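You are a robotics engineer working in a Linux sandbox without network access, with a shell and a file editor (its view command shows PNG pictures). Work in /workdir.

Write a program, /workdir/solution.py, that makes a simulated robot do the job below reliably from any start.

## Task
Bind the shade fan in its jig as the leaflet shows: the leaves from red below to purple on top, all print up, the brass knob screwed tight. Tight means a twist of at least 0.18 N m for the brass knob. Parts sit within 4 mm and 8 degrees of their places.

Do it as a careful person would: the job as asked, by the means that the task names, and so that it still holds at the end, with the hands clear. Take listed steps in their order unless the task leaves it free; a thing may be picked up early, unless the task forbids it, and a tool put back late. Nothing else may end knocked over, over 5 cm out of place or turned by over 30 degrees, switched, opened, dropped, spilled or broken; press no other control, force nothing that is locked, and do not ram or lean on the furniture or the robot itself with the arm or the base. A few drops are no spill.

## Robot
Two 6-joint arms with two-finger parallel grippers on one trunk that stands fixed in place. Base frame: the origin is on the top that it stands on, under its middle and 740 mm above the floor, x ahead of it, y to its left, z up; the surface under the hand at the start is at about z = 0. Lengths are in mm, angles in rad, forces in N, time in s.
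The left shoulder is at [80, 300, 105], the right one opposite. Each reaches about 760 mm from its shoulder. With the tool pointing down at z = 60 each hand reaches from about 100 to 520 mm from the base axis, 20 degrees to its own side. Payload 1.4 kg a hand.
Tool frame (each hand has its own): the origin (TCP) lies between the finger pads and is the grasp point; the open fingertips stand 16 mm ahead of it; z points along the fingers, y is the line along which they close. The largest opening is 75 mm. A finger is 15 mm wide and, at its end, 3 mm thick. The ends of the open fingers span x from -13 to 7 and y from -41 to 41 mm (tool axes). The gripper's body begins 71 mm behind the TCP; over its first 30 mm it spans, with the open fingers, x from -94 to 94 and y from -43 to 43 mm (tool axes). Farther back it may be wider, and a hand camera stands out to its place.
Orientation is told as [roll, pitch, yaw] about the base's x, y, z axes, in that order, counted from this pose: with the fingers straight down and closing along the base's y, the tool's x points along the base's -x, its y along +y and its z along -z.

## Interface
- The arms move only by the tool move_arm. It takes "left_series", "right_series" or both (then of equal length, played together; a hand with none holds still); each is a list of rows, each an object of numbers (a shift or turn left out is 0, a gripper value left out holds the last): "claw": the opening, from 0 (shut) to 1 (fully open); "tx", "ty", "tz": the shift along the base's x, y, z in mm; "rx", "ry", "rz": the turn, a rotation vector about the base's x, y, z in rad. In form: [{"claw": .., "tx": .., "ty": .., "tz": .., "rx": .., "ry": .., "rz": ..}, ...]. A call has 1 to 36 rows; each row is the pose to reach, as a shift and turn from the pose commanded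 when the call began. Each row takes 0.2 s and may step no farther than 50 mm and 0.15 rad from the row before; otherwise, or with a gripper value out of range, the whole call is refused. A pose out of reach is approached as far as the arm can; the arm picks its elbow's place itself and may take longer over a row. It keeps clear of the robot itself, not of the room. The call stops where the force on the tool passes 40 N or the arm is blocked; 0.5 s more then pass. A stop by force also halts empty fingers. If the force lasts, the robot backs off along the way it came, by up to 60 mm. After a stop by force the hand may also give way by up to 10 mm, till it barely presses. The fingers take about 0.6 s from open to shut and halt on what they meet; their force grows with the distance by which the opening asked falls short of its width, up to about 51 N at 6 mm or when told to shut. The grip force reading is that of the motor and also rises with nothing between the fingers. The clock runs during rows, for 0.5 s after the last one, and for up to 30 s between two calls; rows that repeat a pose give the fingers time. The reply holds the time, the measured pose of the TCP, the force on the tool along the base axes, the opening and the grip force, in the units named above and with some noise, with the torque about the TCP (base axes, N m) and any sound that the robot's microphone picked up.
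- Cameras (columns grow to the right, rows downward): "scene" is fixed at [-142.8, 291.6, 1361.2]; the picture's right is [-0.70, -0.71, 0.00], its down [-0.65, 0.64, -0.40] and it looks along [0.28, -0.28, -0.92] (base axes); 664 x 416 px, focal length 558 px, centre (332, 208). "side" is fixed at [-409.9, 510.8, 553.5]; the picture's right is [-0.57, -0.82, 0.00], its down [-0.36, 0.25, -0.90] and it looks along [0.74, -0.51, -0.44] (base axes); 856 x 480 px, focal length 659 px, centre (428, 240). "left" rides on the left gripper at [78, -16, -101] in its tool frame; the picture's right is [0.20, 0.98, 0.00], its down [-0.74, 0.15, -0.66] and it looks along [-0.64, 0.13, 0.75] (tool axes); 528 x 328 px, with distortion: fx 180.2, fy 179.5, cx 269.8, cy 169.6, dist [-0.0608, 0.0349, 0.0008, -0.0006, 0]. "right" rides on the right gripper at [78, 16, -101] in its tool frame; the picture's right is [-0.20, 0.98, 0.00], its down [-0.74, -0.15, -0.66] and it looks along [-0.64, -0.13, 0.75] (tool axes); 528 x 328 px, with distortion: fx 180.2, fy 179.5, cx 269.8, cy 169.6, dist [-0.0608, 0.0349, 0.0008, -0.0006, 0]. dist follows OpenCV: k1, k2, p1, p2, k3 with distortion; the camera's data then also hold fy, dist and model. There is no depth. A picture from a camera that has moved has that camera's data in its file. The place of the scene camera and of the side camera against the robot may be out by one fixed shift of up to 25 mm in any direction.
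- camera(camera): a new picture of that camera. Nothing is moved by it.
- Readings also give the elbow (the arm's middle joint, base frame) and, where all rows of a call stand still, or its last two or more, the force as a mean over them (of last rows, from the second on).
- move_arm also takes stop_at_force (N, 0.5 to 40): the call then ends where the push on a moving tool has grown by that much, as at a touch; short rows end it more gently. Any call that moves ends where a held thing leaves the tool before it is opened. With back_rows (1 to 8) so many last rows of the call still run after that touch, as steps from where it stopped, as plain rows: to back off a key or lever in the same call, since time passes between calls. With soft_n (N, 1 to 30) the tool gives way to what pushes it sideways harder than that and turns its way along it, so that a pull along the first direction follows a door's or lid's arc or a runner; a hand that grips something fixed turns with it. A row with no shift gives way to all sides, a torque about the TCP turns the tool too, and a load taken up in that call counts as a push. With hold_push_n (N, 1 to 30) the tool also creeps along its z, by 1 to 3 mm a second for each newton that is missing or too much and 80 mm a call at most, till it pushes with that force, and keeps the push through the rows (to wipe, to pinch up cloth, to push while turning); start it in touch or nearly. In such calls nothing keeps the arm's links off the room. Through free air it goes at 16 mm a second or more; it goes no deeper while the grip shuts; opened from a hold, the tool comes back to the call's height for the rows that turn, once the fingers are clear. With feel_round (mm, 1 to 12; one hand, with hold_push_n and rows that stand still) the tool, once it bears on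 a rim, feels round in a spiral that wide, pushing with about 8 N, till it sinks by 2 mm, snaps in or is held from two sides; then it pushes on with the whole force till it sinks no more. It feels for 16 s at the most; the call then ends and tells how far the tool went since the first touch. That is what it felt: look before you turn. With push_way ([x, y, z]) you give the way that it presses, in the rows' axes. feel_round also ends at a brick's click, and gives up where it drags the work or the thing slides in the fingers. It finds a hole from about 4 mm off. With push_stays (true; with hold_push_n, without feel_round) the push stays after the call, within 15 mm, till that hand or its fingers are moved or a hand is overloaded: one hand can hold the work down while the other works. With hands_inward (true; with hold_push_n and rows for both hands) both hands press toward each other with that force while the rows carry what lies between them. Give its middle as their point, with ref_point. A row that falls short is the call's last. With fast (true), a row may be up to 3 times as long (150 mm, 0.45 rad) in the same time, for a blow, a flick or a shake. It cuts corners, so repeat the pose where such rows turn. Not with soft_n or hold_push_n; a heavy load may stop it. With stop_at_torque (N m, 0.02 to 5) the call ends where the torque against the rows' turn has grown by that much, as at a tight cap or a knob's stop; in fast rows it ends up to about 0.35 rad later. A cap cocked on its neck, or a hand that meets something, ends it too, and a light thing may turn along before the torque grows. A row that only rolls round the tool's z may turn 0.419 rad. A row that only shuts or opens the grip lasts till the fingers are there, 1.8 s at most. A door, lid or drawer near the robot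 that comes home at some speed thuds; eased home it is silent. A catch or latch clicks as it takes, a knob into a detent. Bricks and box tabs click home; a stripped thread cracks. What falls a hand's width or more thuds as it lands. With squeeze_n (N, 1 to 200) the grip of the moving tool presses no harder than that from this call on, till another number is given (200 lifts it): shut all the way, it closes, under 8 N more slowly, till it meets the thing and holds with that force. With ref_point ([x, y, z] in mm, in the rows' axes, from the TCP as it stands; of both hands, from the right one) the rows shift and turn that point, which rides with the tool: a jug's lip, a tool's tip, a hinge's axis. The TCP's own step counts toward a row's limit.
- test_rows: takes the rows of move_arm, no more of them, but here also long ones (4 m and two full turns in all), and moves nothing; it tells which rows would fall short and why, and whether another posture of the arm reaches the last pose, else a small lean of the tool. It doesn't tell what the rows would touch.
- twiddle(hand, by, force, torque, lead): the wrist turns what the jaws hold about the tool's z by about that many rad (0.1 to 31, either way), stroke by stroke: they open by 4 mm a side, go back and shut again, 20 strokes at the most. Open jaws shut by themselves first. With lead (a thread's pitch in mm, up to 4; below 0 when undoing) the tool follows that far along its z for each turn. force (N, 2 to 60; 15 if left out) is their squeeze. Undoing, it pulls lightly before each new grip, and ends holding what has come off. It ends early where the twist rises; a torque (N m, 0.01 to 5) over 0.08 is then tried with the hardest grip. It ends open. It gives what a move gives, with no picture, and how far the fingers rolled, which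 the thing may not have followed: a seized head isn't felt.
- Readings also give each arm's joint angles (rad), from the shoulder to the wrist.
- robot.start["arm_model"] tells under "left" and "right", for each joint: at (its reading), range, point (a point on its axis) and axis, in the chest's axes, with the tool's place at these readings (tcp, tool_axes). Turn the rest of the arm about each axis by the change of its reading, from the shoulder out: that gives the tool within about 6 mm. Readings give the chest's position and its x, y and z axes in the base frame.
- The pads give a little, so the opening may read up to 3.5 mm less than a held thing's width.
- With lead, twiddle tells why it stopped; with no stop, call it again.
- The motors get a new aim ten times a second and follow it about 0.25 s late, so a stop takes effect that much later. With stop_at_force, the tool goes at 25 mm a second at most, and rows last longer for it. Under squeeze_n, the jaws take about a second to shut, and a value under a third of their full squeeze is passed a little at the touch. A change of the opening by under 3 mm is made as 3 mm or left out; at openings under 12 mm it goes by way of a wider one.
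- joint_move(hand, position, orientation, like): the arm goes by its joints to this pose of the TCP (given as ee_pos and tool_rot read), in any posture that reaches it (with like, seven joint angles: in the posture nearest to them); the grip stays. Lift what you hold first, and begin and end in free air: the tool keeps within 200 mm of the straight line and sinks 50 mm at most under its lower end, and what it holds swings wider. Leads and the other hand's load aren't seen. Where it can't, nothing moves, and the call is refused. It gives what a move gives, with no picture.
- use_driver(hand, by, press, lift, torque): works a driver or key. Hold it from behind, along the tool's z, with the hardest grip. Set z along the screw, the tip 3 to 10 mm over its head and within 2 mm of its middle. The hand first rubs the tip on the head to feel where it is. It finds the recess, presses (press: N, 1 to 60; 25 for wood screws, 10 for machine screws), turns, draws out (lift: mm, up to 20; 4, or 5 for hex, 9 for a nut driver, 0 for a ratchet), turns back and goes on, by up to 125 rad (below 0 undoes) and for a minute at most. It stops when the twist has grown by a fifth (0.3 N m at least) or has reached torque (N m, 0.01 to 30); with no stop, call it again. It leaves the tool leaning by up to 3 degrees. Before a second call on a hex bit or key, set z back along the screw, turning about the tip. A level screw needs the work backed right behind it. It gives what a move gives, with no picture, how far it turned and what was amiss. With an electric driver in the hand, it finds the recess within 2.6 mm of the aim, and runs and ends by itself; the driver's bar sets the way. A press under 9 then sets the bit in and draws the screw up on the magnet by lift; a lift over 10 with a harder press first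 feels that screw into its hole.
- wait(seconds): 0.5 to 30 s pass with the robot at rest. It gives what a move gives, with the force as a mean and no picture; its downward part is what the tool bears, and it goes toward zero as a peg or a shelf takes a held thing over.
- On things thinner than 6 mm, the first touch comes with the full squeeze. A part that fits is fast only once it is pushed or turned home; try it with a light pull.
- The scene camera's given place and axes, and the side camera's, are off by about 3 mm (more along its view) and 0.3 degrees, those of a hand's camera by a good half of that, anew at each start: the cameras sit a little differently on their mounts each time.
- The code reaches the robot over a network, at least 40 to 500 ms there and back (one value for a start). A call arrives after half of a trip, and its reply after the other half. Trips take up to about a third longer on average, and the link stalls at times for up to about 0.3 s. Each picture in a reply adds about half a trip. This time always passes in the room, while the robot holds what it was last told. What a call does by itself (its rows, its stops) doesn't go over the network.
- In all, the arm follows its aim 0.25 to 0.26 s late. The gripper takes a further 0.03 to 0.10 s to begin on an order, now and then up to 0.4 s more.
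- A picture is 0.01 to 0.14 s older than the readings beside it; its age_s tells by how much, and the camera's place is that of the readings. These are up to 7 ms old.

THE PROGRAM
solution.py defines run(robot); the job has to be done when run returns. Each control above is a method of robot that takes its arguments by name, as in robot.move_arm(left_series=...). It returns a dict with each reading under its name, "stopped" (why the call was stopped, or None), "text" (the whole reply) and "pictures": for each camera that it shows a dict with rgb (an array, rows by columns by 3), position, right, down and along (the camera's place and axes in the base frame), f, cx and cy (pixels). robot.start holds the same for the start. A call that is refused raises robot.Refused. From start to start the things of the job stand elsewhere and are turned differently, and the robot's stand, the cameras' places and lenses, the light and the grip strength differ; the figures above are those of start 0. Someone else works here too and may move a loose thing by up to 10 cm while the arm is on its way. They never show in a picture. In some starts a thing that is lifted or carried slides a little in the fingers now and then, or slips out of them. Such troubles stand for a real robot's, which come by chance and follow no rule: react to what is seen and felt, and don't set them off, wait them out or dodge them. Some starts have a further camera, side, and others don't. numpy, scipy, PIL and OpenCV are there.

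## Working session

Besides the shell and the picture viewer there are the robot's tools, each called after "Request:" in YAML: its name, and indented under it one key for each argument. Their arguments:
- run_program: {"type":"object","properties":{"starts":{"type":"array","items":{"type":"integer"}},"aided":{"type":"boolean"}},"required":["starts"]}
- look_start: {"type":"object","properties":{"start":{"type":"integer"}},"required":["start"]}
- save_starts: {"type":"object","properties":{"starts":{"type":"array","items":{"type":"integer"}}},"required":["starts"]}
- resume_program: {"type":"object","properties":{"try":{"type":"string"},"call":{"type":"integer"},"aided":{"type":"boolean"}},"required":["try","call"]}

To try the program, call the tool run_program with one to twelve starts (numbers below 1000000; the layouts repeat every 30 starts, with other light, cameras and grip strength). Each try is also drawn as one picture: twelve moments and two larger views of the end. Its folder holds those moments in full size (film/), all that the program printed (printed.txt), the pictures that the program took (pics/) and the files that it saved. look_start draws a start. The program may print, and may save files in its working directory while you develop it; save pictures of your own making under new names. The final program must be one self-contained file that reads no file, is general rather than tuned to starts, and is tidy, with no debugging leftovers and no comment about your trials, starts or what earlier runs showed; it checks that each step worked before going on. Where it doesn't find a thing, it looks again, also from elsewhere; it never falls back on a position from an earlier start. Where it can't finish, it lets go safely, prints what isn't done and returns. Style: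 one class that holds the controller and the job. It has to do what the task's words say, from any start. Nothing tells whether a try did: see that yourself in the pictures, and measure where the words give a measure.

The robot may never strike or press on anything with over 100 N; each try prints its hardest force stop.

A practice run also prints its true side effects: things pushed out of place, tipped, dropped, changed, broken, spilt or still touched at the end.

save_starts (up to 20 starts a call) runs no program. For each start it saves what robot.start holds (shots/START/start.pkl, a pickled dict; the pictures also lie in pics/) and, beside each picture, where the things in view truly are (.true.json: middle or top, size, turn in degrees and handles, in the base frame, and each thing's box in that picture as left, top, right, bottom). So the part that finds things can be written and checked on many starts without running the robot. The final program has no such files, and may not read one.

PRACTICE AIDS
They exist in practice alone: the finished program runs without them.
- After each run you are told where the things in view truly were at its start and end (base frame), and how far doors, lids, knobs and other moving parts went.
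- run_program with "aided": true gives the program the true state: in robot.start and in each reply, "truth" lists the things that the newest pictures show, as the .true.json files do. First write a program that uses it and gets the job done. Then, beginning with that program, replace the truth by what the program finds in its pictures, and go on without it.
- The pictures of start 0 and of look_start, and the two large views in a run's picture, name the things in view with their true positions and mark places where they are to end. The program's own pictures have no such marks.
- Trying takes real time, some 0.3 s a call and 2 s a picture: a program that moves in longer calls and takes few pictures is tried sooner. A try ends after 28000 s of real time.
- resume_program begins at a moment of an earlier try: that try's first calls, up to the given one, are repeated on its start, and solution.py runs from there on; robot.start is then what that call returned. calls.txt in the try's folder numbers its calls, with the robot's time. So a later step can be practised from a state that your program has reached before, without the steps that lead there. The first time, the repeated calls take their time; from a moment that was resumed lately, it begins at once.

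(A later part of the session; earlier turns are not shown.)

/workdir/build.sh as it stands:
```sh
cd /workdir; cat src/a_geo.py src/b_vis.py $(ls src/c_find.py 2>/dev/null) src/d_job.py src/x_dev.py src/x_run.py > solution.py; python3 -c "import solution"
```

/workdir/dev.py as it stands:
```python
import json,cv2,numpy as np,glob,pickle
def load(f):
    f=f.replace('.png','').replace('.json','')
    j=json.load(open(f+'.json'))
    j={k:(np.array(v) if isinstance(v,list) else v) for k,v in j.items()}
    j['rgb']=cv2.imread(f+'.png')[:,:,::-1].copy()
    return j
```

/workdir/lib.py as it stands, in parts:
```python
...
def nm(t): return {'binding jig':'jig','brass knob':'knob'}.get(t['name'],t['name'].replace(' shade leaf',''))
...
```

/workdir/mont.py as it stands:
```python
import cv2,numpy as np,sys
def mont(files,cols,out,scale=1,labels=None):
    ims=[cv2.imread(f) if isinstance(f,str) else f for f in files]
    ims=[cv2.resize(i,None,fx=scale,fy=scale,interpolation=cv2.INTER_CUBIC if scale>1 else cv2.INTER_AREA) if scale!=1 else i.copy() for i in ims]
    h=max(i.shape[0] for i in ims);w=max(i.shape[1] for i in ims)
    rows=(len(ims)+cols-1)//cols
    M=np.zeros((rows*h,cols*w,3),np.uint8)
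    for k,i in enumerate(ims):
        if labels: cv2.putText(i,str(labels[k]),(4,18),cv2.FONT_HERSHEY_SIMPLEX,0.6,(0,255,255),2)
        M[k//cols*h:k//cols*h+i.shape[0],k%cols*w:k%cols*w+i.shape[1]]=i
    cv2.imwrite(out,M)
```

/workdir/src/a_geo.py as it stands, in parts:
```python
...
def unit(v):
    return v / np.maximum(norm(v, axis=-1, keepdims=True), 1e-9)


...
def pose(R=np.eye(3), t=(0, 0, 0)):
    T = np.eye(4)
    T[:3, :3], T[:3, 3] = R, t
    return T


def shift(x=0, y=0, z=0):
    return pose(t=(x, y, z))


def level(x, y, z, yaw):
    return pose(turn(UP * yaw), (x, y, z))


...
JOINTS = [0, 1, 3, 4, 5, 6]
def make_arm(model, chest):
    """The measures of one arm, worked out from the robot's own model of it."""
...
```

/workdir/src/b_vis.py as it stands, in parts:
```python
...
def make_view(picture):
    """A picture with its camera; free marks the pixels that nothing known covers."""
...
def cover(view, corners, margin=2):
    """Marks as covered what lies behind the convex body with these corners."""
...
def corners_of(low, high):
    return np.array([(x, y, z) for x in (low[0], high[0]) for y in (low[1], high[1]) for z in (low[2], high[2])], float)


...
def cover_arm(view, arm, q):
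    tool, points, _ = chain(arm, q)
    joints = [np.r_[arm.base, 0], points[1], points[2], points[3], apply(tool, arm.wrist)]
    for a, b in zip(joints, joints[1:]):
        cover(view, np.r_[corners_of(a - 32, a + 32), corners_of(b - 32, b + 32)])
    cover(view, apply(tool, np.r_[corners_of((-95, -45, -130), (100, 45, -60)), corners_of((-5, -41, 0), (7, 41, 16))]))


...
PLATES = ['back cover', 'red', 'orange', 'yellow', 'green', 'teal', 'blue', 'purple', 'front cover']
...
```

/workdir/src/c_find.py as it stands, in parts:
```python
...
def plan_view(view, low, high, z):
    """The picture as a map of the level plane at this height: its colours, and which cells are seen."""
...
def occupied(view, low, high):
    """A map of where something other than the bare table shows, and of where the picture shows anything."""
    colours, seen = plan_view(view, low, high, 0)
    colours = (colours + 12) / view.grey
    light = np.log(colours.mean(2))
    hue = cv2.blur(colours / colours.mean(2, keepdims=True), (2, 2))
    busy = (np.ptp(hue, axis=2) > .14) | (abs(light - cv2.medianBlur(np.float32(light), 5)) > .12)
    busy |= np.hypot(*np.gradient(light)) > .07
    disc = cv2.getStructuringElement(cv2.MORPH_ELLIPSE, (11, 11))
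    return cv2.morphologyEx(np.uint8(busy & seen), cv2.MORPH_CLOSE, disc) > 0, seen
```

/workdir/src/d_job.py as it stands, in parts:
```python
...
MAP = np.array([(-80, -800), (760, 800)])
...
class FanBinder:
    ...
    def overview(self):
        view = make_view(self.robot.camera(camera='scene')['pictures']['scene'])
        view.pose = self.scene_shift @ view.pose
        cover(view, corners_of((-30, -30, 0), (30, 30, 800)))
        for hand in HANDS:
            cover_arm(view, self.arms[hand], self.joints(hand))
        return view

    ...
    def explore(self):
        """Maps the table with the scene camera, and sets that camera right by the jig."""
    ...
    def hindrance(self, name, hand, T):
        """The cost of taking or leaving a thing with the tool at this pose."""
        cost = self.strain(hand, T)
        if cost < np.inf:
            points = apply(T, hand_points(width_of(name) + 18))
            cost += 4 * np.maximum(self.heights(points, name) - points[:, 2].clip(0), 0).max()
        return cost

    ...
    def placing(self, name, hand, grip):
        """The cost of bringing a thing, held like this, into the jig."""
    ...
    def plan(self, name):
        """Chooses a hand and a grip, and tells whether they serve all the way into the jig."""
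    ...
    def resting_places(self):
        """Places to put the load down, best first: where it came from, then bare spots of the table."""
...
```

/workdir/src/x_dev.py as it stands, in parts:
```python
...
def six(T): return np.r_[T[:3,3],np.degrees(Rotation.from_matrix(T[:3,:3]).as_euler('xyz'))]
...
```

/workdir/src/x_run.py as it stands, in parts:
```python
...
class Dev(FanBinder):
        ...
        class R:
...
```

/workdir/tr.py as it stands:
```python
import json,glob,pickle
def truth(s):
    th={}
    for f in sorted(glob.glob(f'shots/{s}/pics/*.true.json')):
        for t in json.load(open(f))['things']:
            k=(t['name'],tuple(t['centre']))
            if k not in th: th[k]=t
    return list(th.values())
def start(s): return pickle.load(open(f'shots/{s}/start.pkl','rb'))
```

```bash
            raise RuntimeError('the knob is not on the post')
        return z - SEAT - THICK * self.layers

    def twist(self):
        return self.now[self.hand + '_moment'][2]

    def tighten(self, route):
        """Turns on in small steps till the twist is reached; tells whether it was."""
        place = 0
        while place < len(route) - 1:
            place = min(place + (.8 if self.twist() < TWIST - .17 else .3), len(route) - 1)
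            q = np.array([np.interp(place, range(len(route)), angles) for angles in np.transpose(route)])
            twists = []
            while len(twists) < 3 and (not twists or twists[0] > TWIST - .04):
                self.play([q])
                twists.append(self.twist())
            if np.mean(twists) > TWIST:
                self.play([np.array([np.interp(place - .4, range(len(route)), angles) for angles in np.transpose(route)])])
                return True
        return False

    def screw_knob(self):
        """Turns the knob down with a light grip that slips at the end, then tight with a firm one."""
        grip = pose(DOWN) @ inv(self.bias) @ shift(z=-16)
        yaws, tips, turned = self.sweep(self.hand, grip), 63, 0
        ends = [self.places['jig']] * 2
        while turned < 90:
            self.move(self.stroke(ends, yaws, tips + 12, grip)[::-1], opening=50)
            self.places['jig'] = ends[0]
            gap = self.knob_height(self.look(), ROUGH if turned == 0 else NEAR)
            ends[0] = self.places['jig']
            route = self.stroke(ends, yaws, tips, grip)
            firm = gap < 1.4 or turned > 48
            self.move(route[:1], pace=8, settle=True, opening=40)
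            self.grip(0, squeeze_n=200 if firm else 12)
            turned += yaws[0] - yaws[-1]
            if abs(self.opening() - 2 * KNOB_RADIUS + 1) > 2.6:
                tips += 2 if self.opening() > 2 * KNOB_RADIUS else -2
                self.grip(50)
                self.move(self.stroke(ends, yaws, tips + 12, grip))
                continue
            if firm and self.tighten(route):
                self.grip(50)
                self.go(shift(z=14) @ forward(self.arm, self.aims[self.hand]))
                if self.knob_height(self.look(), ROUGH) > 2:
                    raise RuntimeError('the knob jams above the cover')
                return self.rise()
            if not firm:
                self.move(route[1:])
            self.grip(50)
            self.places['jig'] = ends[1]
            ends[1] = self.refind(self.look(), 'jig', ROUGH)
        raise LookupError('the knob does not get tight')

    # ------------------------------------------------------------ the whole job

    def fit_in(self, name):
        """One go at a thing; tells whether it is in, or has only been put down within better reach."""
        self.locate(name)
        if name == 'knob' and norm(apply(inv(self.places['jig']), self.places[name][:3, 3]) - self.post + 5 * UP) < 9:
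            self.use(max(HANDS, key=lambda hand: len(self.sweep(hand, grip_at((0, 0, 0), 0, 0, 16)))))
            self.screw_knob()
            return True
        grip, direct = self.plan(name)
        if direct:
            self.survey(name, grip)
        self.take(name, grip)
        if not direct or self.placing(name, self.hand, self.held) == np.inf:
            self.put_down()
            return False
        if name == 'knob':
            self.start_knob()
            self.screw_knob()
            return True
        above = self.goal(name, self.hand, grip) @ grip
        self.seat_cover() if name == 'back cover' else self.lay_plate()
        self.places[name] = self.places['jig'] @ shift(z=SEAT + THICK * self.layers)
        self.let_go()
        self.check_plate(name, above)
        del self.places[name]
        self.layers += 1
        return True

    def recover(self):
        """Gets the hand empty and up in the air."""
        self.grip(None)
        if self.load and self.opening() < 2.5:
            self.places[self.load] = level(*self.tool(self.hand)[:2, 3], 0, 0)
            self.load = self.held = None
        if self.load:
            self.rise()
            self.put_down()
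        else:
            self.grip(min(75, max(34, self.opening() + 14)))
            self.rise()

    def add(self, name):
        self.tried, trouble = [], None
        for _ in range(12):
            try:
                if trouble:
                    self.recover()
                    self.locate('jig')
                trouble = None
                if self.fit_in(name):
                    return
            except (RuntimeError, self.robot.Refused) as error:
                trouble = error
        raise LookupError(trouble or 'the %s cannot be brought to the jig' % name)

    def run(self):
        try:
            self.explore()
            for name in PLATES + ['knob']:
                self.add(name)
            self.park()
        except (LookupError, RuntimeError, self.robot.Refused) as error:
            print('Not done: %s (%s).' % (', '.join((PLATES + ['knob'])[self.layers:]), error))
            self.recover()
EOF
cat > src/x_run.py <<'EOF'

import traceback,copy
_fit=fit;DEV=None
def fit(view,name,shape,guess,spread,reaches=(12,5,2,2)):
    f=_fit(view,name,shape,guess,spread,reaches)
    if DEV is not None and hasattr(view,'d'):
        view.d['fits'].append(dict(name=name,guess=guess,spread=spread,reaches=reaches,pose=f.pose,score=f.score,share=f.share,uv=getattr(f,'uv',[]),hits=getattr(f,'hits',[])))
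        DEV.note('      fit',name,f.pose,'d',inv(guess)@f.pose,'%.0f %.2f'%(f.score,f.share))
    return f
STATE=('aims','mounts','hand','parked','places','scene_shift','bare','clutter','layers','post','load','held','tried','bias')
class Dev(FanBinder):
    def __init__(s,robot):
        s.f=open('log.txt','w');s.rec=[];s.n=0;s.truth={};s.events=[];s.states={}
        outer=s
        class R:
            start=robot.start;Refused=robot.Refused
            def __getattr__(_,k):
                def f(**a):
                    outer.n+=1
                    r=getattr(robot,k)(**a)
                    if r.get('stopped'): outer.note('STOPPED',k,r['stopped'])
                    if k=='test_rows':
                        x=r.get(outer.hand+' hand would fall short')
                        if x: outer.note('   short',outer.hand,str(x)[:160])
                    else:
                        x=[l for l in r['text'].split('\n') if not l.startswith(('left_','right_','chest','clock','taken','stopped'))]
                        if x and k!='camera': outer.note('TEXT',k,str(x)[:200])
                    if k=='camera':
                        outer.pic=r['pictures'][a['camera']]
                        outer.seen={t['name'].replace(' shade leaf','').replace('binding ','').replace('brass ',''):t for t in r.get('truth',[])};outer.truth.update(outer.seen)
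                    return r
                return f
        if robot.start['clock']>0:
            st=pickle.load(open('/workdir/resume.pkl','rb'))
            s.robot,s.now=R(),robot.start;s.__dict__.update(st)
        else: super().__init__(R())
    def note(s,*w):
        print(s.n,'%.0f'%s.now['clock'],*[six(x) if getattr(x,'shape',0)==(4,4) else '%.2f'%x if isinstance(x,float) else x for x in w],file=s.f,flush=True)
    def tr(s,name):
        t=s.seen.get(name);return '' if not t else 'TRUE %s %s tilt %s z %s'%(t['centre'],t.get('yaw'),t.get('tilt'),t.get('foot_top_z'))
    def record(s,v,hand):
        v.d=dict(n=s.n,hand=hand,tool=getattr(v,'tool',None),pose=v.pose,opening=s.opening(),q={h:s.joints(h) for h in HANDS},layers=s.layers,load=s.load,held=s.held,fits=[],truth=s.seen,places=dict(s.places))
        s.rec.append(v.d);return v
    def look(s): return s.record(super().look(),s.hand)
    def overview(s): return s.record(super().overview(),'scene')
    def explore(s):
        if s.clutter is None:
            super().explore();s.note('PLACES',s.scene_shift[:2,3],{k:tuple(np.round(six(T)[[0,1,5]]).astype(int).tolist()) for k,T in s.places.items()})
    def add(s,name):
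        if name=='knob' or PLATES.index(name)>=s.layers: super().add(name)
    def locate(s,name):
        super().locate(name);s.note('LOCATED',name,s.hand,s.places[name],s.tr(name))
    def plan(s,name):
        g,d=super().plan(name);s.note('PLAN',name,s.hand,g,d);return g,d
    def take(s,name,grip):
        super().take(name,grip);s.note('TOOK',name,s.opening(),inv(grip)@s.held)
    def put_down(s):
        n=s.load;super().put_down();s.note('PUT',n,s.places[n]);s.events.append('put '+n)
    def survey(s,name,grip):
        super().survey(name,grip);s.note('  post',s.post)
    def watch(s):
        T=super().watch();s.note('  watch',s.load,apply(T,(0,0,0) if s.load=='knob' else HOLE)-s.post,T,'held',s.held,s.now[s.hand+'_ft_force']);return T
    def dip(s,depth,point=(0,0,0)):
        super().dip(depth,point);s.note('  DIP',depth,s.now[s.hand+'_ft_force'])
    def thread(s):
        n=s.n;g=super().thread();s.note('THREADED',s.load,s.n-n);return g
    def check_plate(s,name,above):
        try: super().check_plate(name,above)
        finally: s.note('CHECK',name,inv(s.places['jig'])@s.places[name],s.tr(name))
    def knob_height(s,v,d):
        g=super().knob_height(v,d);s.note('KNOB',g,s.tr('knob'),s.tr('jig'));return g
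    def twist(s):
        t=super().twist()
        if s.n!=getattr(s,'tn',0): s.tw.append(t);s.tn=s.n
        return t
    def tighten(s,route):
        s.tw=[];r=super().tighten(route);s.note('TIGHTEN',r,s.opening(),' '.join('%.2f'%t for t in s.tw));return r
    def fit_in(s,name):
        s.states[s.n]=copy.deepcopy({k:getattr(s,k) for k in STATE+('arms',)})
        s.note('BEGIN',name)
        try: return super().fit_in(name)
        except Exception as e:
            s.note('TROUBLE',name,repr(e),'@',[f.name for f in traceback.extract_tb(e.__traceback__)][2:]);s.events.append('%s: %s'%(name,str(e)[:50]));raise
    def recover(s):
        try: super().recover()
        except Exception as e: s.note('TROUBLE recover',repr(e));raise
def run(robot):
    global DEV
    s=DEV=Dev(robot)
    try: s.run()
    finally:
        pickle.dump(s.rec,open('rec.pkl','wb'));pickle.dump(s.states,open('states.pkl','wb'))
        print('layers',s.layers,s.events[:6])
EOF
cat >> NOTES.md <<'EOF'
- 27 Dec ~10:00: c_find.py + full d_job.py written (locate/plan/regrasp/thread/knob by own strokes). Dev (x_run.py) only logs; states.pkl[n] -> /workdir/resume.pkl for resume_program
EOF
sh build.sh; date
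```

```text
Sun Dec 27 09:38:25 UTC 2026
```

```bash
cd /workdir && cat > t11.py <<'EOF'
from lib import *
from tr import *
exec(open('src/d_job.py').read())
ims=[]
for s in (0,5,9,13,14,20):
    st=start(s);v=make_view(st['pictures']['scene'])
    for h in('left','right'): cover_arm(v,make_arm(st['arm_model'][h],np.array(st['chest position'])),np.array(st[h+'_joint angles'])[JOINTS])
    cover(v,corners_of((-30,-30,0),(30,30,800)))
    c,seen=plan_view(v,*MAP,0);b,seen=occupied(v,*MAP)
    im=c[:,:,::-1].copy();im[~seen]*=.3;im[b]=im[b]*.6+np.array([0,0,100]);ims.append(cv2.resize(im.astype(np.uint8)[::-1,::-1],None,fx=1.5,fy=1.5))
mont(ims,2,'v/a.png')
EOF
python3 t11.py
```

```text
(no output)
```

View /workdir/v/a.png

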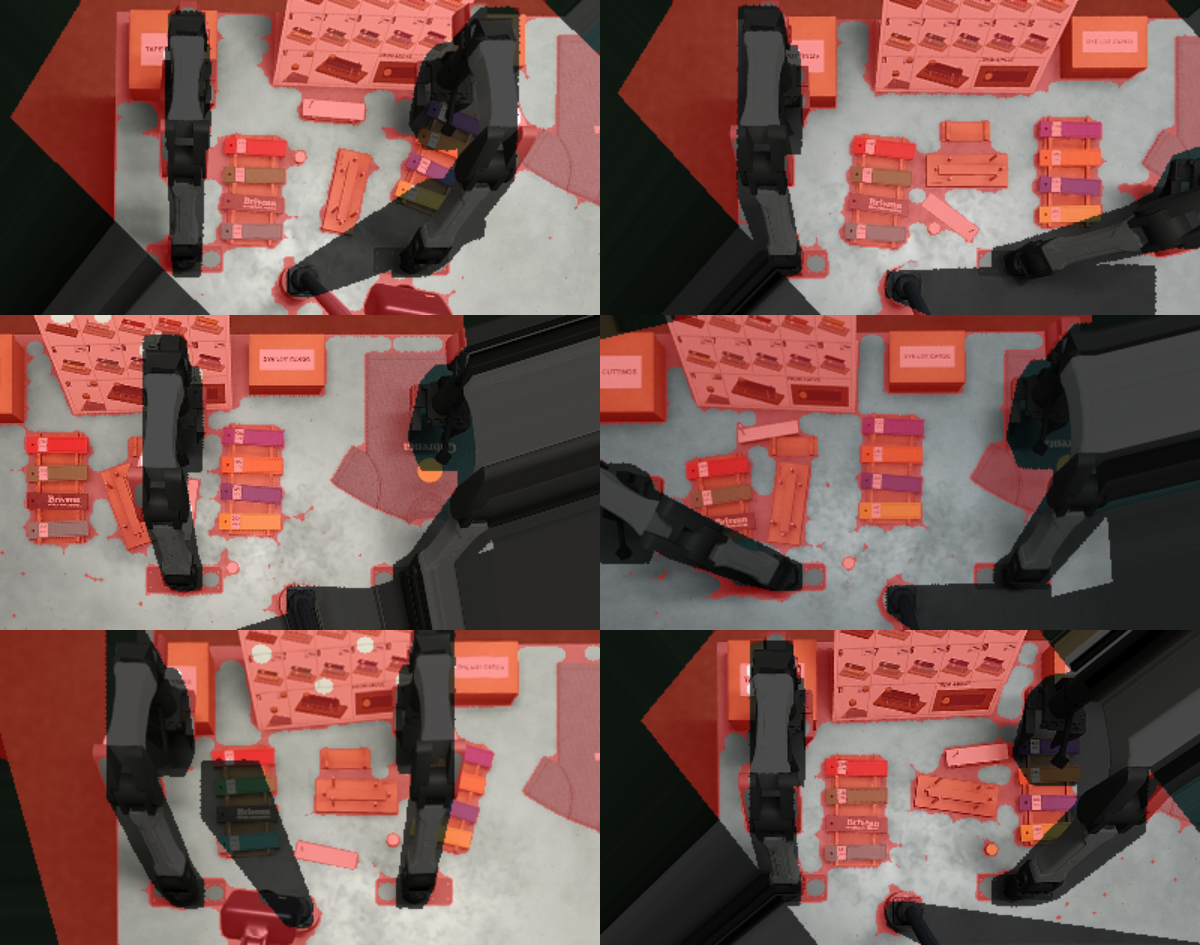

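```bash
cd /workdir && python3 - <<'EOF'
from lib import *
from tr import *
A=np.zeros((3,3));b=np.zeros(3)
for s,uv in ((5,(598,320)),(6,(116,125)),(14,(207,358)),(0,(478,255))):
    v=make_view(start(s)['pictures']['scene']);d=unit(v.pose[:3,:3]@np.r_[(uv-v.centre)/v.focal,1]);M=np.eye(3)-np.outer(d,d);A+=M;b+=M@v.pose[:3,3];print(v.pose[:3,3])
print(np.linalg.solve(A,b))
print(np.array([start(s)['pictures']['scene']['position'] for s in range(30)]).min(0),np.array([start(s)['pictures']['scene']['position'] for s in range(30)]).max(0))
mont(['shots/0/pics/000_side.png'],1,'v/a.png')
EOF
```

```text
[  25.5  161.9 1038.2]
[ 123.1 -321.1 1390.8]
[-234.3 -130.9 1367.7]
[-142.8  291.6 1361.2]
[-115.3   -1.8  682. ]
[-234.3 -444.5  759.5] [ 407.3  454.4 1414.5]
```

View /workdir/v/a.png

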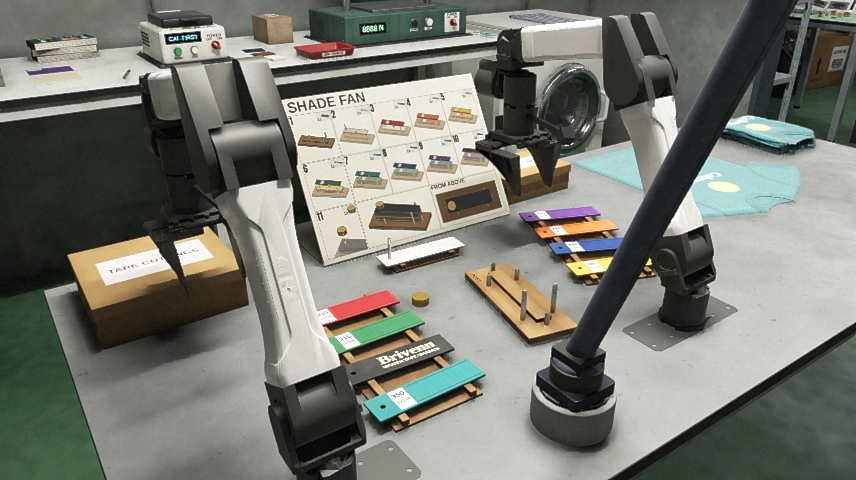

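```bash
cd /workdir && python3 - <<'EOF'
s=open('src/d_job.py').read()
s=s.replace("cover(view, corners_of((-30, -30, 0), (30, 30, 800)))","cover(view, corners_of((-42, -42, 0), (42, 42, 95)))")
open('src/d_job.py','w').write(s)
s=open('src/c_find.py').read()
s=s.replace("""    busy |= np.hypot(*np.gradient(light)) > .07
    disc = cv2.getStructuringElement(cv2.MORPH_ELLIPSE, (11, 11))
    return cv2.morphologyEx(np.uint8(busy & seen), cv2.MORPH_CLOSE, disc) > 0, seen
""","""    busy |= np.hypot(*np.gradient(light)) > .07
    _, labels, measures, _ = cv2.connectedComponentsWithStats(np.uint8(busy & seen))
    busy &= seen & (measures[labels, cv2.CC_STAT_AREA] > 20)
    disc = cv2.getStructuringElement(cv2.MORPH_ELLIPSE, (11, 11))
    return cv2.morphologyEx(np.uint8(busy), cv2.MORPH_CLOSE, disc) > 0, seen
""")
open('src/c_find.py','w').write(s)
EOF
cat > t12.py <<'EOF'
from lib import *
from tr import *
import sys
exec(open('src/d_job.py').read())
OFF=pickle.load(open('off.pkl','rb'))
class Rb:
    Refused=KeyError
    def __init__(s,st): s.start=st
    def camera(s,camera): return s.start
    def test_rows(s,**a):
        assert len(list(a.values())[0])<=36
        return {}
class F(FanBinder):
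    def play(s,route,*a,**k): s.aims[s.hand]=route[-1].copy();s.parked.discard(s.hand)
    def spot(s,v,n): return [(1,shift(*OFF[s.k])@s.P[n])]
    def locate(s,n): s.places[n]=s.P[n]
for k in map(int,sys.argv[1:]):
    st=start(k);T={nm(t):t for t in truth(k) if 'size' in t}
    s=F(Rb(st));s.k=k;s.P={n:level(*t['centre'][:2],t['foot_top_z'][0]+(12 if t['tilt']>5 else 0),np.radians(t['yaw'])) for n,t in T.items()}
    t0=time.time();s.explore();out=[]
    for n in PLATES+['knob']:
        s.tried=[]
        for a in range(3):
            try: g,d=s.plan(n)
            except LookupError as e: out.append(str(e));break
            U=s.places[n]@g;h=s.hindrance(n,s.hand,U);tilt=np.degrees(np.arcsin(g[2,0]));pl=s.placing(n,s.hand,g)
            if h>35 or abs(tilt)>20 or not d or (pl>35): out.append('%s %s t%.0f h%.0f p%.0f'%(n[:5],s.hand[0],tilt,h,pl))
            if d: break
            s.load,s.held=n,g;R=s.resting_places();s.load=None
            if not R: out.append('NOROOM');break
            s.places[n]=R[0];out.append('->%s'%six(R[0])[[0,1,5]])
        del s.places[n];s.layers+=1
    print(k,'%.0fs'%(time.time()-t0),'; '.join(out),flush=True)
EOF
(python3 t12.py $(seq 0 14) > o1.txt 2>&1 &  python3 t12.py $(seq 15 29) > o2.txt 2>&1; wait); cat o1.txt o2.txt
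```

```text
0 1s 
1 1s 
2 1s 
3 1s 
4 1s 
5 1s 
6 4s orang r t0 h5 pinf; ->[ 180. -100.  120.]; yello r t10 h15 pinf; ->[ 180. -100.  -60.]; blue r t0 h5 pinf; ->[ 180. -100.  120.]
7 1s 
8 1s 
9 5s red l t-10 h10 pinf; ->[240. -60.  30.]; green l t0 h11 pinf; ->[100. 540. 150.]; teal l t0 h6 pinf; ->[100. 540. 150.]; front l t0 h7 pinf; ->[100. 540. 150.]
10 1s 
11 1s 
12 1s yello r t0 h40 p8
13 5s orang l t0 h8 pinf; ->[ 140. -120. -165.]; yello l t0 h5 pinf; ->[ 140. -120. -165.]; teal l t10 h38 p12; blue l t0 h6 pinf; ->[ 140. -120. -165.]; purpl l t-5 h14 pinf; ->[ 120. -120. -165.]
14 3s red l t0 h6 pinf; ->[360.  20.   0.]; green l t0 h5 pinf; ->[360.  20.   0.]; teal l t5 h5 pinf; ->[360.  20.   0.]; front l t0 h5 pinf; ->[360.  20.   0.]
15 9s red l t-10 h12 pinf; ->[200.  40.  30.]; yello l t10 h38 p34; green l t0 h11 pinf; ->[200.  40.  30.]; teal l t0 h6 pinf; ->[200.  40.  30.]; front l t0 h7 pinf; ->[200.  40.  30.]; knob l t0 h4 p39
16 2s red l t0 h6 pinf; ->[120. -80.  30.]
17 1s yello r t5 h5 pinf; ->[180. -80. -60.]
18 1s knob r t0 h82 p0
19 1s 
20 4s red l t0 h6 pinf; ->[ 140. -100.   15.]; green l t0 h5 pinf; ->[ 140. -100.   15.]; teal r t0 h12 pinf; ->[ 100. -140.    0.]; front l t0 h5 pinf; ->[ 140. -100.   15.]; knob r t0 h36 p0
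21 1s 
22 1s 
23 1s 
24 2s yello l t0 h5 pinf; ->[200. 500. -30.]
25 1s 
26 1s yello r t10 h44 p7
27 1s yello r t10 h46 pinf; ->[ 160. -180.  -30.]; teal l t10 h57 p8
28 1s yello r t10 h8 pinf; ->[ 100. -580.  180.]
29 0s 
```

```bash
cd /workdir && sh build.sh
```

```text
(no output)
```

Request:
run_program:
  starts: [5,7,15,29]
  aided: true

```text
start 5: the program ran to its end; ended at 378 s after 317 calls; force stops 0; side effects: none; picture: runs/015_start5/film.png
truly, at the start (base frame, mm): binding jig middle [305.0, -170.0, 32.0], turned -90.0 degrees; back cover middle [182.0, -127.0, 22.0], turned 53.0 degrees; red shade leaf middle [362.0, 50.0, 16.0], turned -97.0 degrees; orange shade leaf middle [336.0, -439.0, 16.0], turned -90.0 degrees; yellow shade leaf middle [188.0, -437.0, 16.0], turned -89.0 degrees; green shade leaf middle [288.0, 58.0, 16.0], turned -95.0 degrees; teal shade leaf middle [141.0, 73.0, 16.0], turned -94.0 degrees; blue shade leaf middle [262.0, -438.0, 16.0], turned -94.0 degrees; purple shade leaf middle [410.0, -440.0, 16.0], turned -92.0 degrees; front cover middle [215.0, 65.0, 16.0], turned -98.0 degrees; brass knob middle [153.0, -82.0, 7.0], turned 6.0 degrees; tape cuttings box middle [575.0, 285.0, 35.0], turned -90.0 degrees; leaf rest middle [299.0, -438.0, 7.0], turned -91.0 degrees; leaf rest middle [251.0, 62.0, 7.0], turned -96.0 degrees; teal t-shirt middle [429.0, -900.0, 2.0], its own corners (two of the hem, then the upper outer ends) [[660.0, -1067.0, 2.0], [660.0, -734.0, 2.0], [314.0, -648.0, 3.0], [314.0, -1152.0, 3.0]], the middle of its top edge [226.0, -900.0, 2.0], 100% lying open; dye lot cards box middle [615.0, -515.0, 30.0], turned -90.0 degrees
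truly, at the end (base frame, mm): binding jig middle [305.0, -170.0, 32.0], turned -90.0 degrees; back cover middle [305.0, -171.0, 44.0], turned -89.0 degrees; red shade leaf middle [305.0, -171.0, 28.0], turned -90.0 degrees; orange shade leaf middle [304.0, -171.0, 32.0], turned -90.0 degrees; yellow shade leaf middle [305.0, -172.0, 36.0], turned -90.0 degrees; green shade leaf middle [304.0, -172.0, 40.0], turned -89.0 degrees; teal shade leaf middle [141.0, 73.0, 16.0], turned -94.0 degrees; blue shade leaf middle [262.0, -438.0, 16.0], turned -94.0 degrees; purple shade leaf middle [410.0, -440.0, 16.0], turned -92.0 degrees; front cover middle [215.0, 65.0, 16.0], turned -98.0 degrees; brass knob middle [153.0, -82.0, 7.0], turned 6.0 degrees; leaf rest middle [299.0, -438.0, 7.0], turned -91.0 degrees
Not done: teal, blue, purple, front cover, knob (the teal is out of reach).
layers 5 ['back cover: the fingers missed the back cover', 'teal: the teal is out of reach']

start 7: the program ran to its end; ended at 538 s after 326 calls; force stops 0; side effects: none; picture: runs/015_start7/film.png
truly, at the start (base frame, mm): binding jig middle [255.0, -170.0, 32.0], turned -90.0 degrees; back cover middle [350.0, -130.0, 30.0], turned 86.0 degrees; red shade leaf middle [354.0, 146.0, 16.0], turned -75.0 degrees; orange shade leaf middle [293.0, -444.0, 16.0], turned -80.0 degrees; yellow shade leaf middle [147.0, -466.0, 16.0], turned -79.0 degrees; green shade leaf middle [283.0, 125.0, 16.0], turned -73.0 degrees; teal shade leaf middle [141.0, 83.0, 16.0], turned -72.0 degrees; blue shade leaf middle [220.0, -455.0, 16.0], turned -84.0 degrees; purple shade leaf middle [367.0, -433.0, 16.0], turned -82.0 degrees; front cover middle [212.0,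 104.0, 16.0], turned -76.0 degrees; brass knob middle [141.0, -196.0, 7.0], turned 91.0 degrees; tape cuttings box middle [525.0, 285.0, 35.0], turned -90.0 degrees; cover rest middle [386.0, -187.0, 7.0], turned -95.0 degrees; leaflet middle [547.0, -137.0, 133.0], turned -90.0 degrees; leaf rest middle [257.0, -449.0, 7.0], turned -81.0 degrees; leaf rest middle [247.0, 115.0, 7.0], turned -74.0 degrees
truly, at the end (base frame, mm): binding jig middle [255.0, -170.0, 32.0], turned -90.0 degrees; back cover middle [255.0, -170.0, 44.0], turned -91.0 degrees; red shade leaf middle [255.0, -171.0, 28.0], turned -91.0 degrees; orange shade leaf middle [255.0, -171.0, 32.0], turned -91.0 degrees; yellow shade leaf middle [147.0, -466.0, 16.0], turned -79.0 degrees; green shade leaf middle [283.0, 125.0, 16.0], turned -73.0 degrees; teal shade leaf middle [141.0, 83.0, 16.0], turned -72.0 degrees; blue shade leaf middle [220.0, -455.0, 16.0], turned -84.0 degrees; purple shade leaf middle [367.0, -433.0, 16.0], turned -82.0 degrees; front cover middle [212.0, 104.0, 16.0], turned -76.0 degrees; brass knob middle [141.0, -196.0, 7.0], turned 91.0 degrees; leaf rest middle [257.0, -449.0, 7.0], turned -81.0 degrees
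Not done: yellow, green, teal, blue, purple, front cover, knob (the yellow is out of reach).
layers 3 ['put orange', 'yellow: the yellow does not lie right', 'yellow: the yellow does not lie right', 'yellow: the yellow is out of reach']

start 15: the program ran to its end; ended at 1047 s after 755 calls; force stops 0; side effects: none; picture: runs/015_start15/film.png
truly, at the start (base frame, mm): binding jig middle [233.0, 377.0, 32.0], turned -4.0 degrees; back cover middle [448.0, 468.0, 30.0], turned 98.0 degrees; red shade leaf middle [397.0, 657.0, 16.0], turned -86.0 degrees; orange shade leaf middle [314.0, 202.0, 16.0], turned -99.0 degrees; yellow shade leaf middle [168.0, 229.0, 16.0], turned -98.0 degrees; green shade leaf middle [323.0, 651.0, 16.0], turned -84.0 degrees; teal shade leaf middle [176.0, 637.0, 16.0], turned -83.0 degrees; blue shade leaf middle [241.0, 216.0, 16.0], turned -103.0 degrees; purple shade leaf middle [386.0, 189.0, 16.0], turned -101.0 degrees; front cover middle [249.0, 644.0, 16.0], turned -87.0 degrees; brass knob middle [205.0, 498.0, 7.0], turned -115.0 degrees; teal t-shirt middle [429.0, -350.0, 2.0], its own corners (two of the hem, then the upper outer ends) [[660.0, -517.0, 2.0], [660.0, -184.0, 2.0], [314.0, -98.0, 3.0], [314.0, -602.0, 3.0]], the middle of its top edge [226.0, -350.0, 2.0], 100% lying open; leaf rest middle [286.0, 647.0, 7.0], turned -85.0 degrees; cover rest middle [403.0, 401.0, 7.0], turned -94.0 degrees; dye lot cards box middle [615.0, 35.0, 30.0], turned -90.0 degrees; leaf rest middle [277.0, 209.0, 7.0], turned -100.0 degrees
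truly, at the end (base frame, mm): binding jig middle [233.0, 377.0, 32.0], turned -4.0 degrees; back cover middle [232.0, 378.0, 44.0], turned -4.0 degrees; red shade leaf middle [232.0, 377.0, 28.0], turned -4.0 degrees; orange shade leaf middle [233.0, 377.0, 32.0], turned -3.0 degrees; yellow shade leaf middle [231.0, 378.0, 36.0], turned -4.0 degrees; green shade leaf middle [232.0, 378.0, 40.0], turned -4.0 degrees; teal shade leaf middle [233.0, 378.0, 44.0], turned -4.0 degrees; blue shade leaf middle [231.0, 378.0, 47.0], turned -3.0 degrees; purple shade leaf middle [231.0, 378.0, 51.0], turned -3.0 degrees; front cover middle [232.0, 377.0, 55.0], turned -5.0 degrees; brass knob middle [202.0, 503.0, 7.0], turned -116.0 degrees; folded teal t-shirt middle [500.0, -760.0, 31.0], turned 91.0 degrees; folded teal t-shirt middle [490.0, -764.0, 10.0], turned 89.0 degrees; teal t-shirt middle [429.0, -350.0, 2.0], its own corners (two of the hem, then the upper outer ends) [[660.0, -517.0, 2.0], [660.0, -184.0, 2.0], [314.0, -98.0, 3.0], [314.0, -602.0, 3.0]], the middle of its top edge [226.0, -350.0, 2.0], 100% lying open; leaf rest middle [286.0, 647.0, 7.0], turned -85.0 degrees; cover rest middle [402.0, 401.0, 7.0], turned -94.0 degrees
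Not done: knob (the jig is nowhere to be seen).
layers 9 ['put back cover', 'put red', 'put yellow', 'put green', 'put teal', 'put front cover']

start 29: the program ran to its end; ended at 1209 s after 912 calls; force stops 0; side effects: none; picture: runs/015_start29/film.png
truly, at the start (base frame, mm): binding jig middle [305.0, 380.0, 32.0], turned -90.0 degrees; back cover middle [436.0, 377.0, 36.0], turned -68.0 degrees; red shade leaf middle [308.0, 594.0, 16.0], turned -118.0 degrees; orange shade leaf middle [304.0, 84.0, 16.0], turned -111.0 degrees; yellow shade leaf middle [167.0, 139.0, 16.0], turned -110.0 degrees; green shade leaf middle [242.0, 627.0, 16.0], turned -116.0 degrees; teal shade leaf middle [109.0, 694.0, 16.0], turned -115.0 degrees; blue shade leaf middle [235.0, 111.0, 16.0], turned -115.0 degrees; purple shade leaf middle [373.0, 56.0, 16.0], turned -113.0 degrees; front cover middle [176.0, 661.0, 16.0], turned -119.0 degrees; brass knob middle [217.0, 405.0, 7.0], turned 171.0 degrees; cover rest middle [410.0, 342.0, 7.0], turned -104.0 degrees; teal t-shirt middle [429.0, -350.0, 2.0], its own corners (two of the hem, then the upper outer ends) [[660.0, -517.0, 2.0], [660.0, -184.0, 2.0], [314.0, -98.0, 3.0], [314.0, -602.0, 3.0]], the middle of its top edge [226.0, -350.0, 2.0], 100% lying open; leaflet middle [612.0, 413.0, 133.0], turned -89.0 degrees; leaf rest middle [270.0, 98.0, 7.0], turned -112.0 degrees; dye lot cards box middle [615.0, 35.0, 30.0], turned -90.0 degrees
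truly, at the end (base frame, mm): binding jig middle [305.0, 380.0, 32.0], turned -90.0 degrees; back cover middle [304.0, 380.0, 44.0], turned -90.0 degrees; red shade leaf middle [305.0, 380.0, 28.0], turned -90.0 degrees; orange shade leaf middle [305.0, 379.0, 32.0], turned -89.0 degrees; yellow shade leaf middle [304.0, 380.0, 36.0], turned -90.0 degrees; green shade leaf middle [304.0, 380.0, 40.0], turned -90.0 degrees; teal shade leaf middle [305.0, 380.0, 44.0], turned -89.0 degrees; blue shade leaf middle [304.0, 379.0, 47.0], turned -90.0 degrees; purple shade leaf middle [304.0, 380.0, 51.0], turned -89.0 degrees; front cover middle [304.0, 380.0, 55.0], turned -89.0 degrees; brass knob middle [126.0, 401.0, 7.0], turned -170.0 degrees; leaf rest middle [209.0, 644.0, 7.0], turned -117.0 degrees; cover rest middle [410.0, 342.0, 7.0], turned -104.0 degrees; leaf rest middle [270.0, 98.0, 7.0], turned -112.0 degrees
Not done: knob (the arm stopped: out of reach).
layers 9 ['back cover: the back cover does not lie right', 'purple: the arm stopped: stopped in row 6 (left hand): the', 'knob: the knob has not caught the thread', 'put knob', 'knob: the knob has not caught the thread', 'put knob']
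```

```bash
cd /workdir; ls; wc -l src/*.py solution.py
```

```text
D.npy
an1.py
an2.py
arm0.py
ba.py
build.sh
cal.py
cal2.py
cal_jig.py
crop.py
ctl0.py
dev.py
feas.py
fing.py
kin.py
lib.py
mont.py
o1.txt
o2.txt
off.pkl
pics
plot.py
runs
shots
solution.py
src
start0
t1.py
t10.py
t11.py
t12.py
t2.py
t3.py
t4.py
t5.py
t6.py
t7.py
t8.py
t9.py
tab.py
tr.py
v
vis0.py
xbase.py
zoom.py
   122 src/a_geo.py
   281 src/b_vis.py
   140 src/c_find.py
   737 src/d_job.py
    12 src/x_dev.py
   105 src/x_exp1.py
    24 src/x_knob.py
    93 src/x_run.py
  1385 solution.py
  2899 total
```

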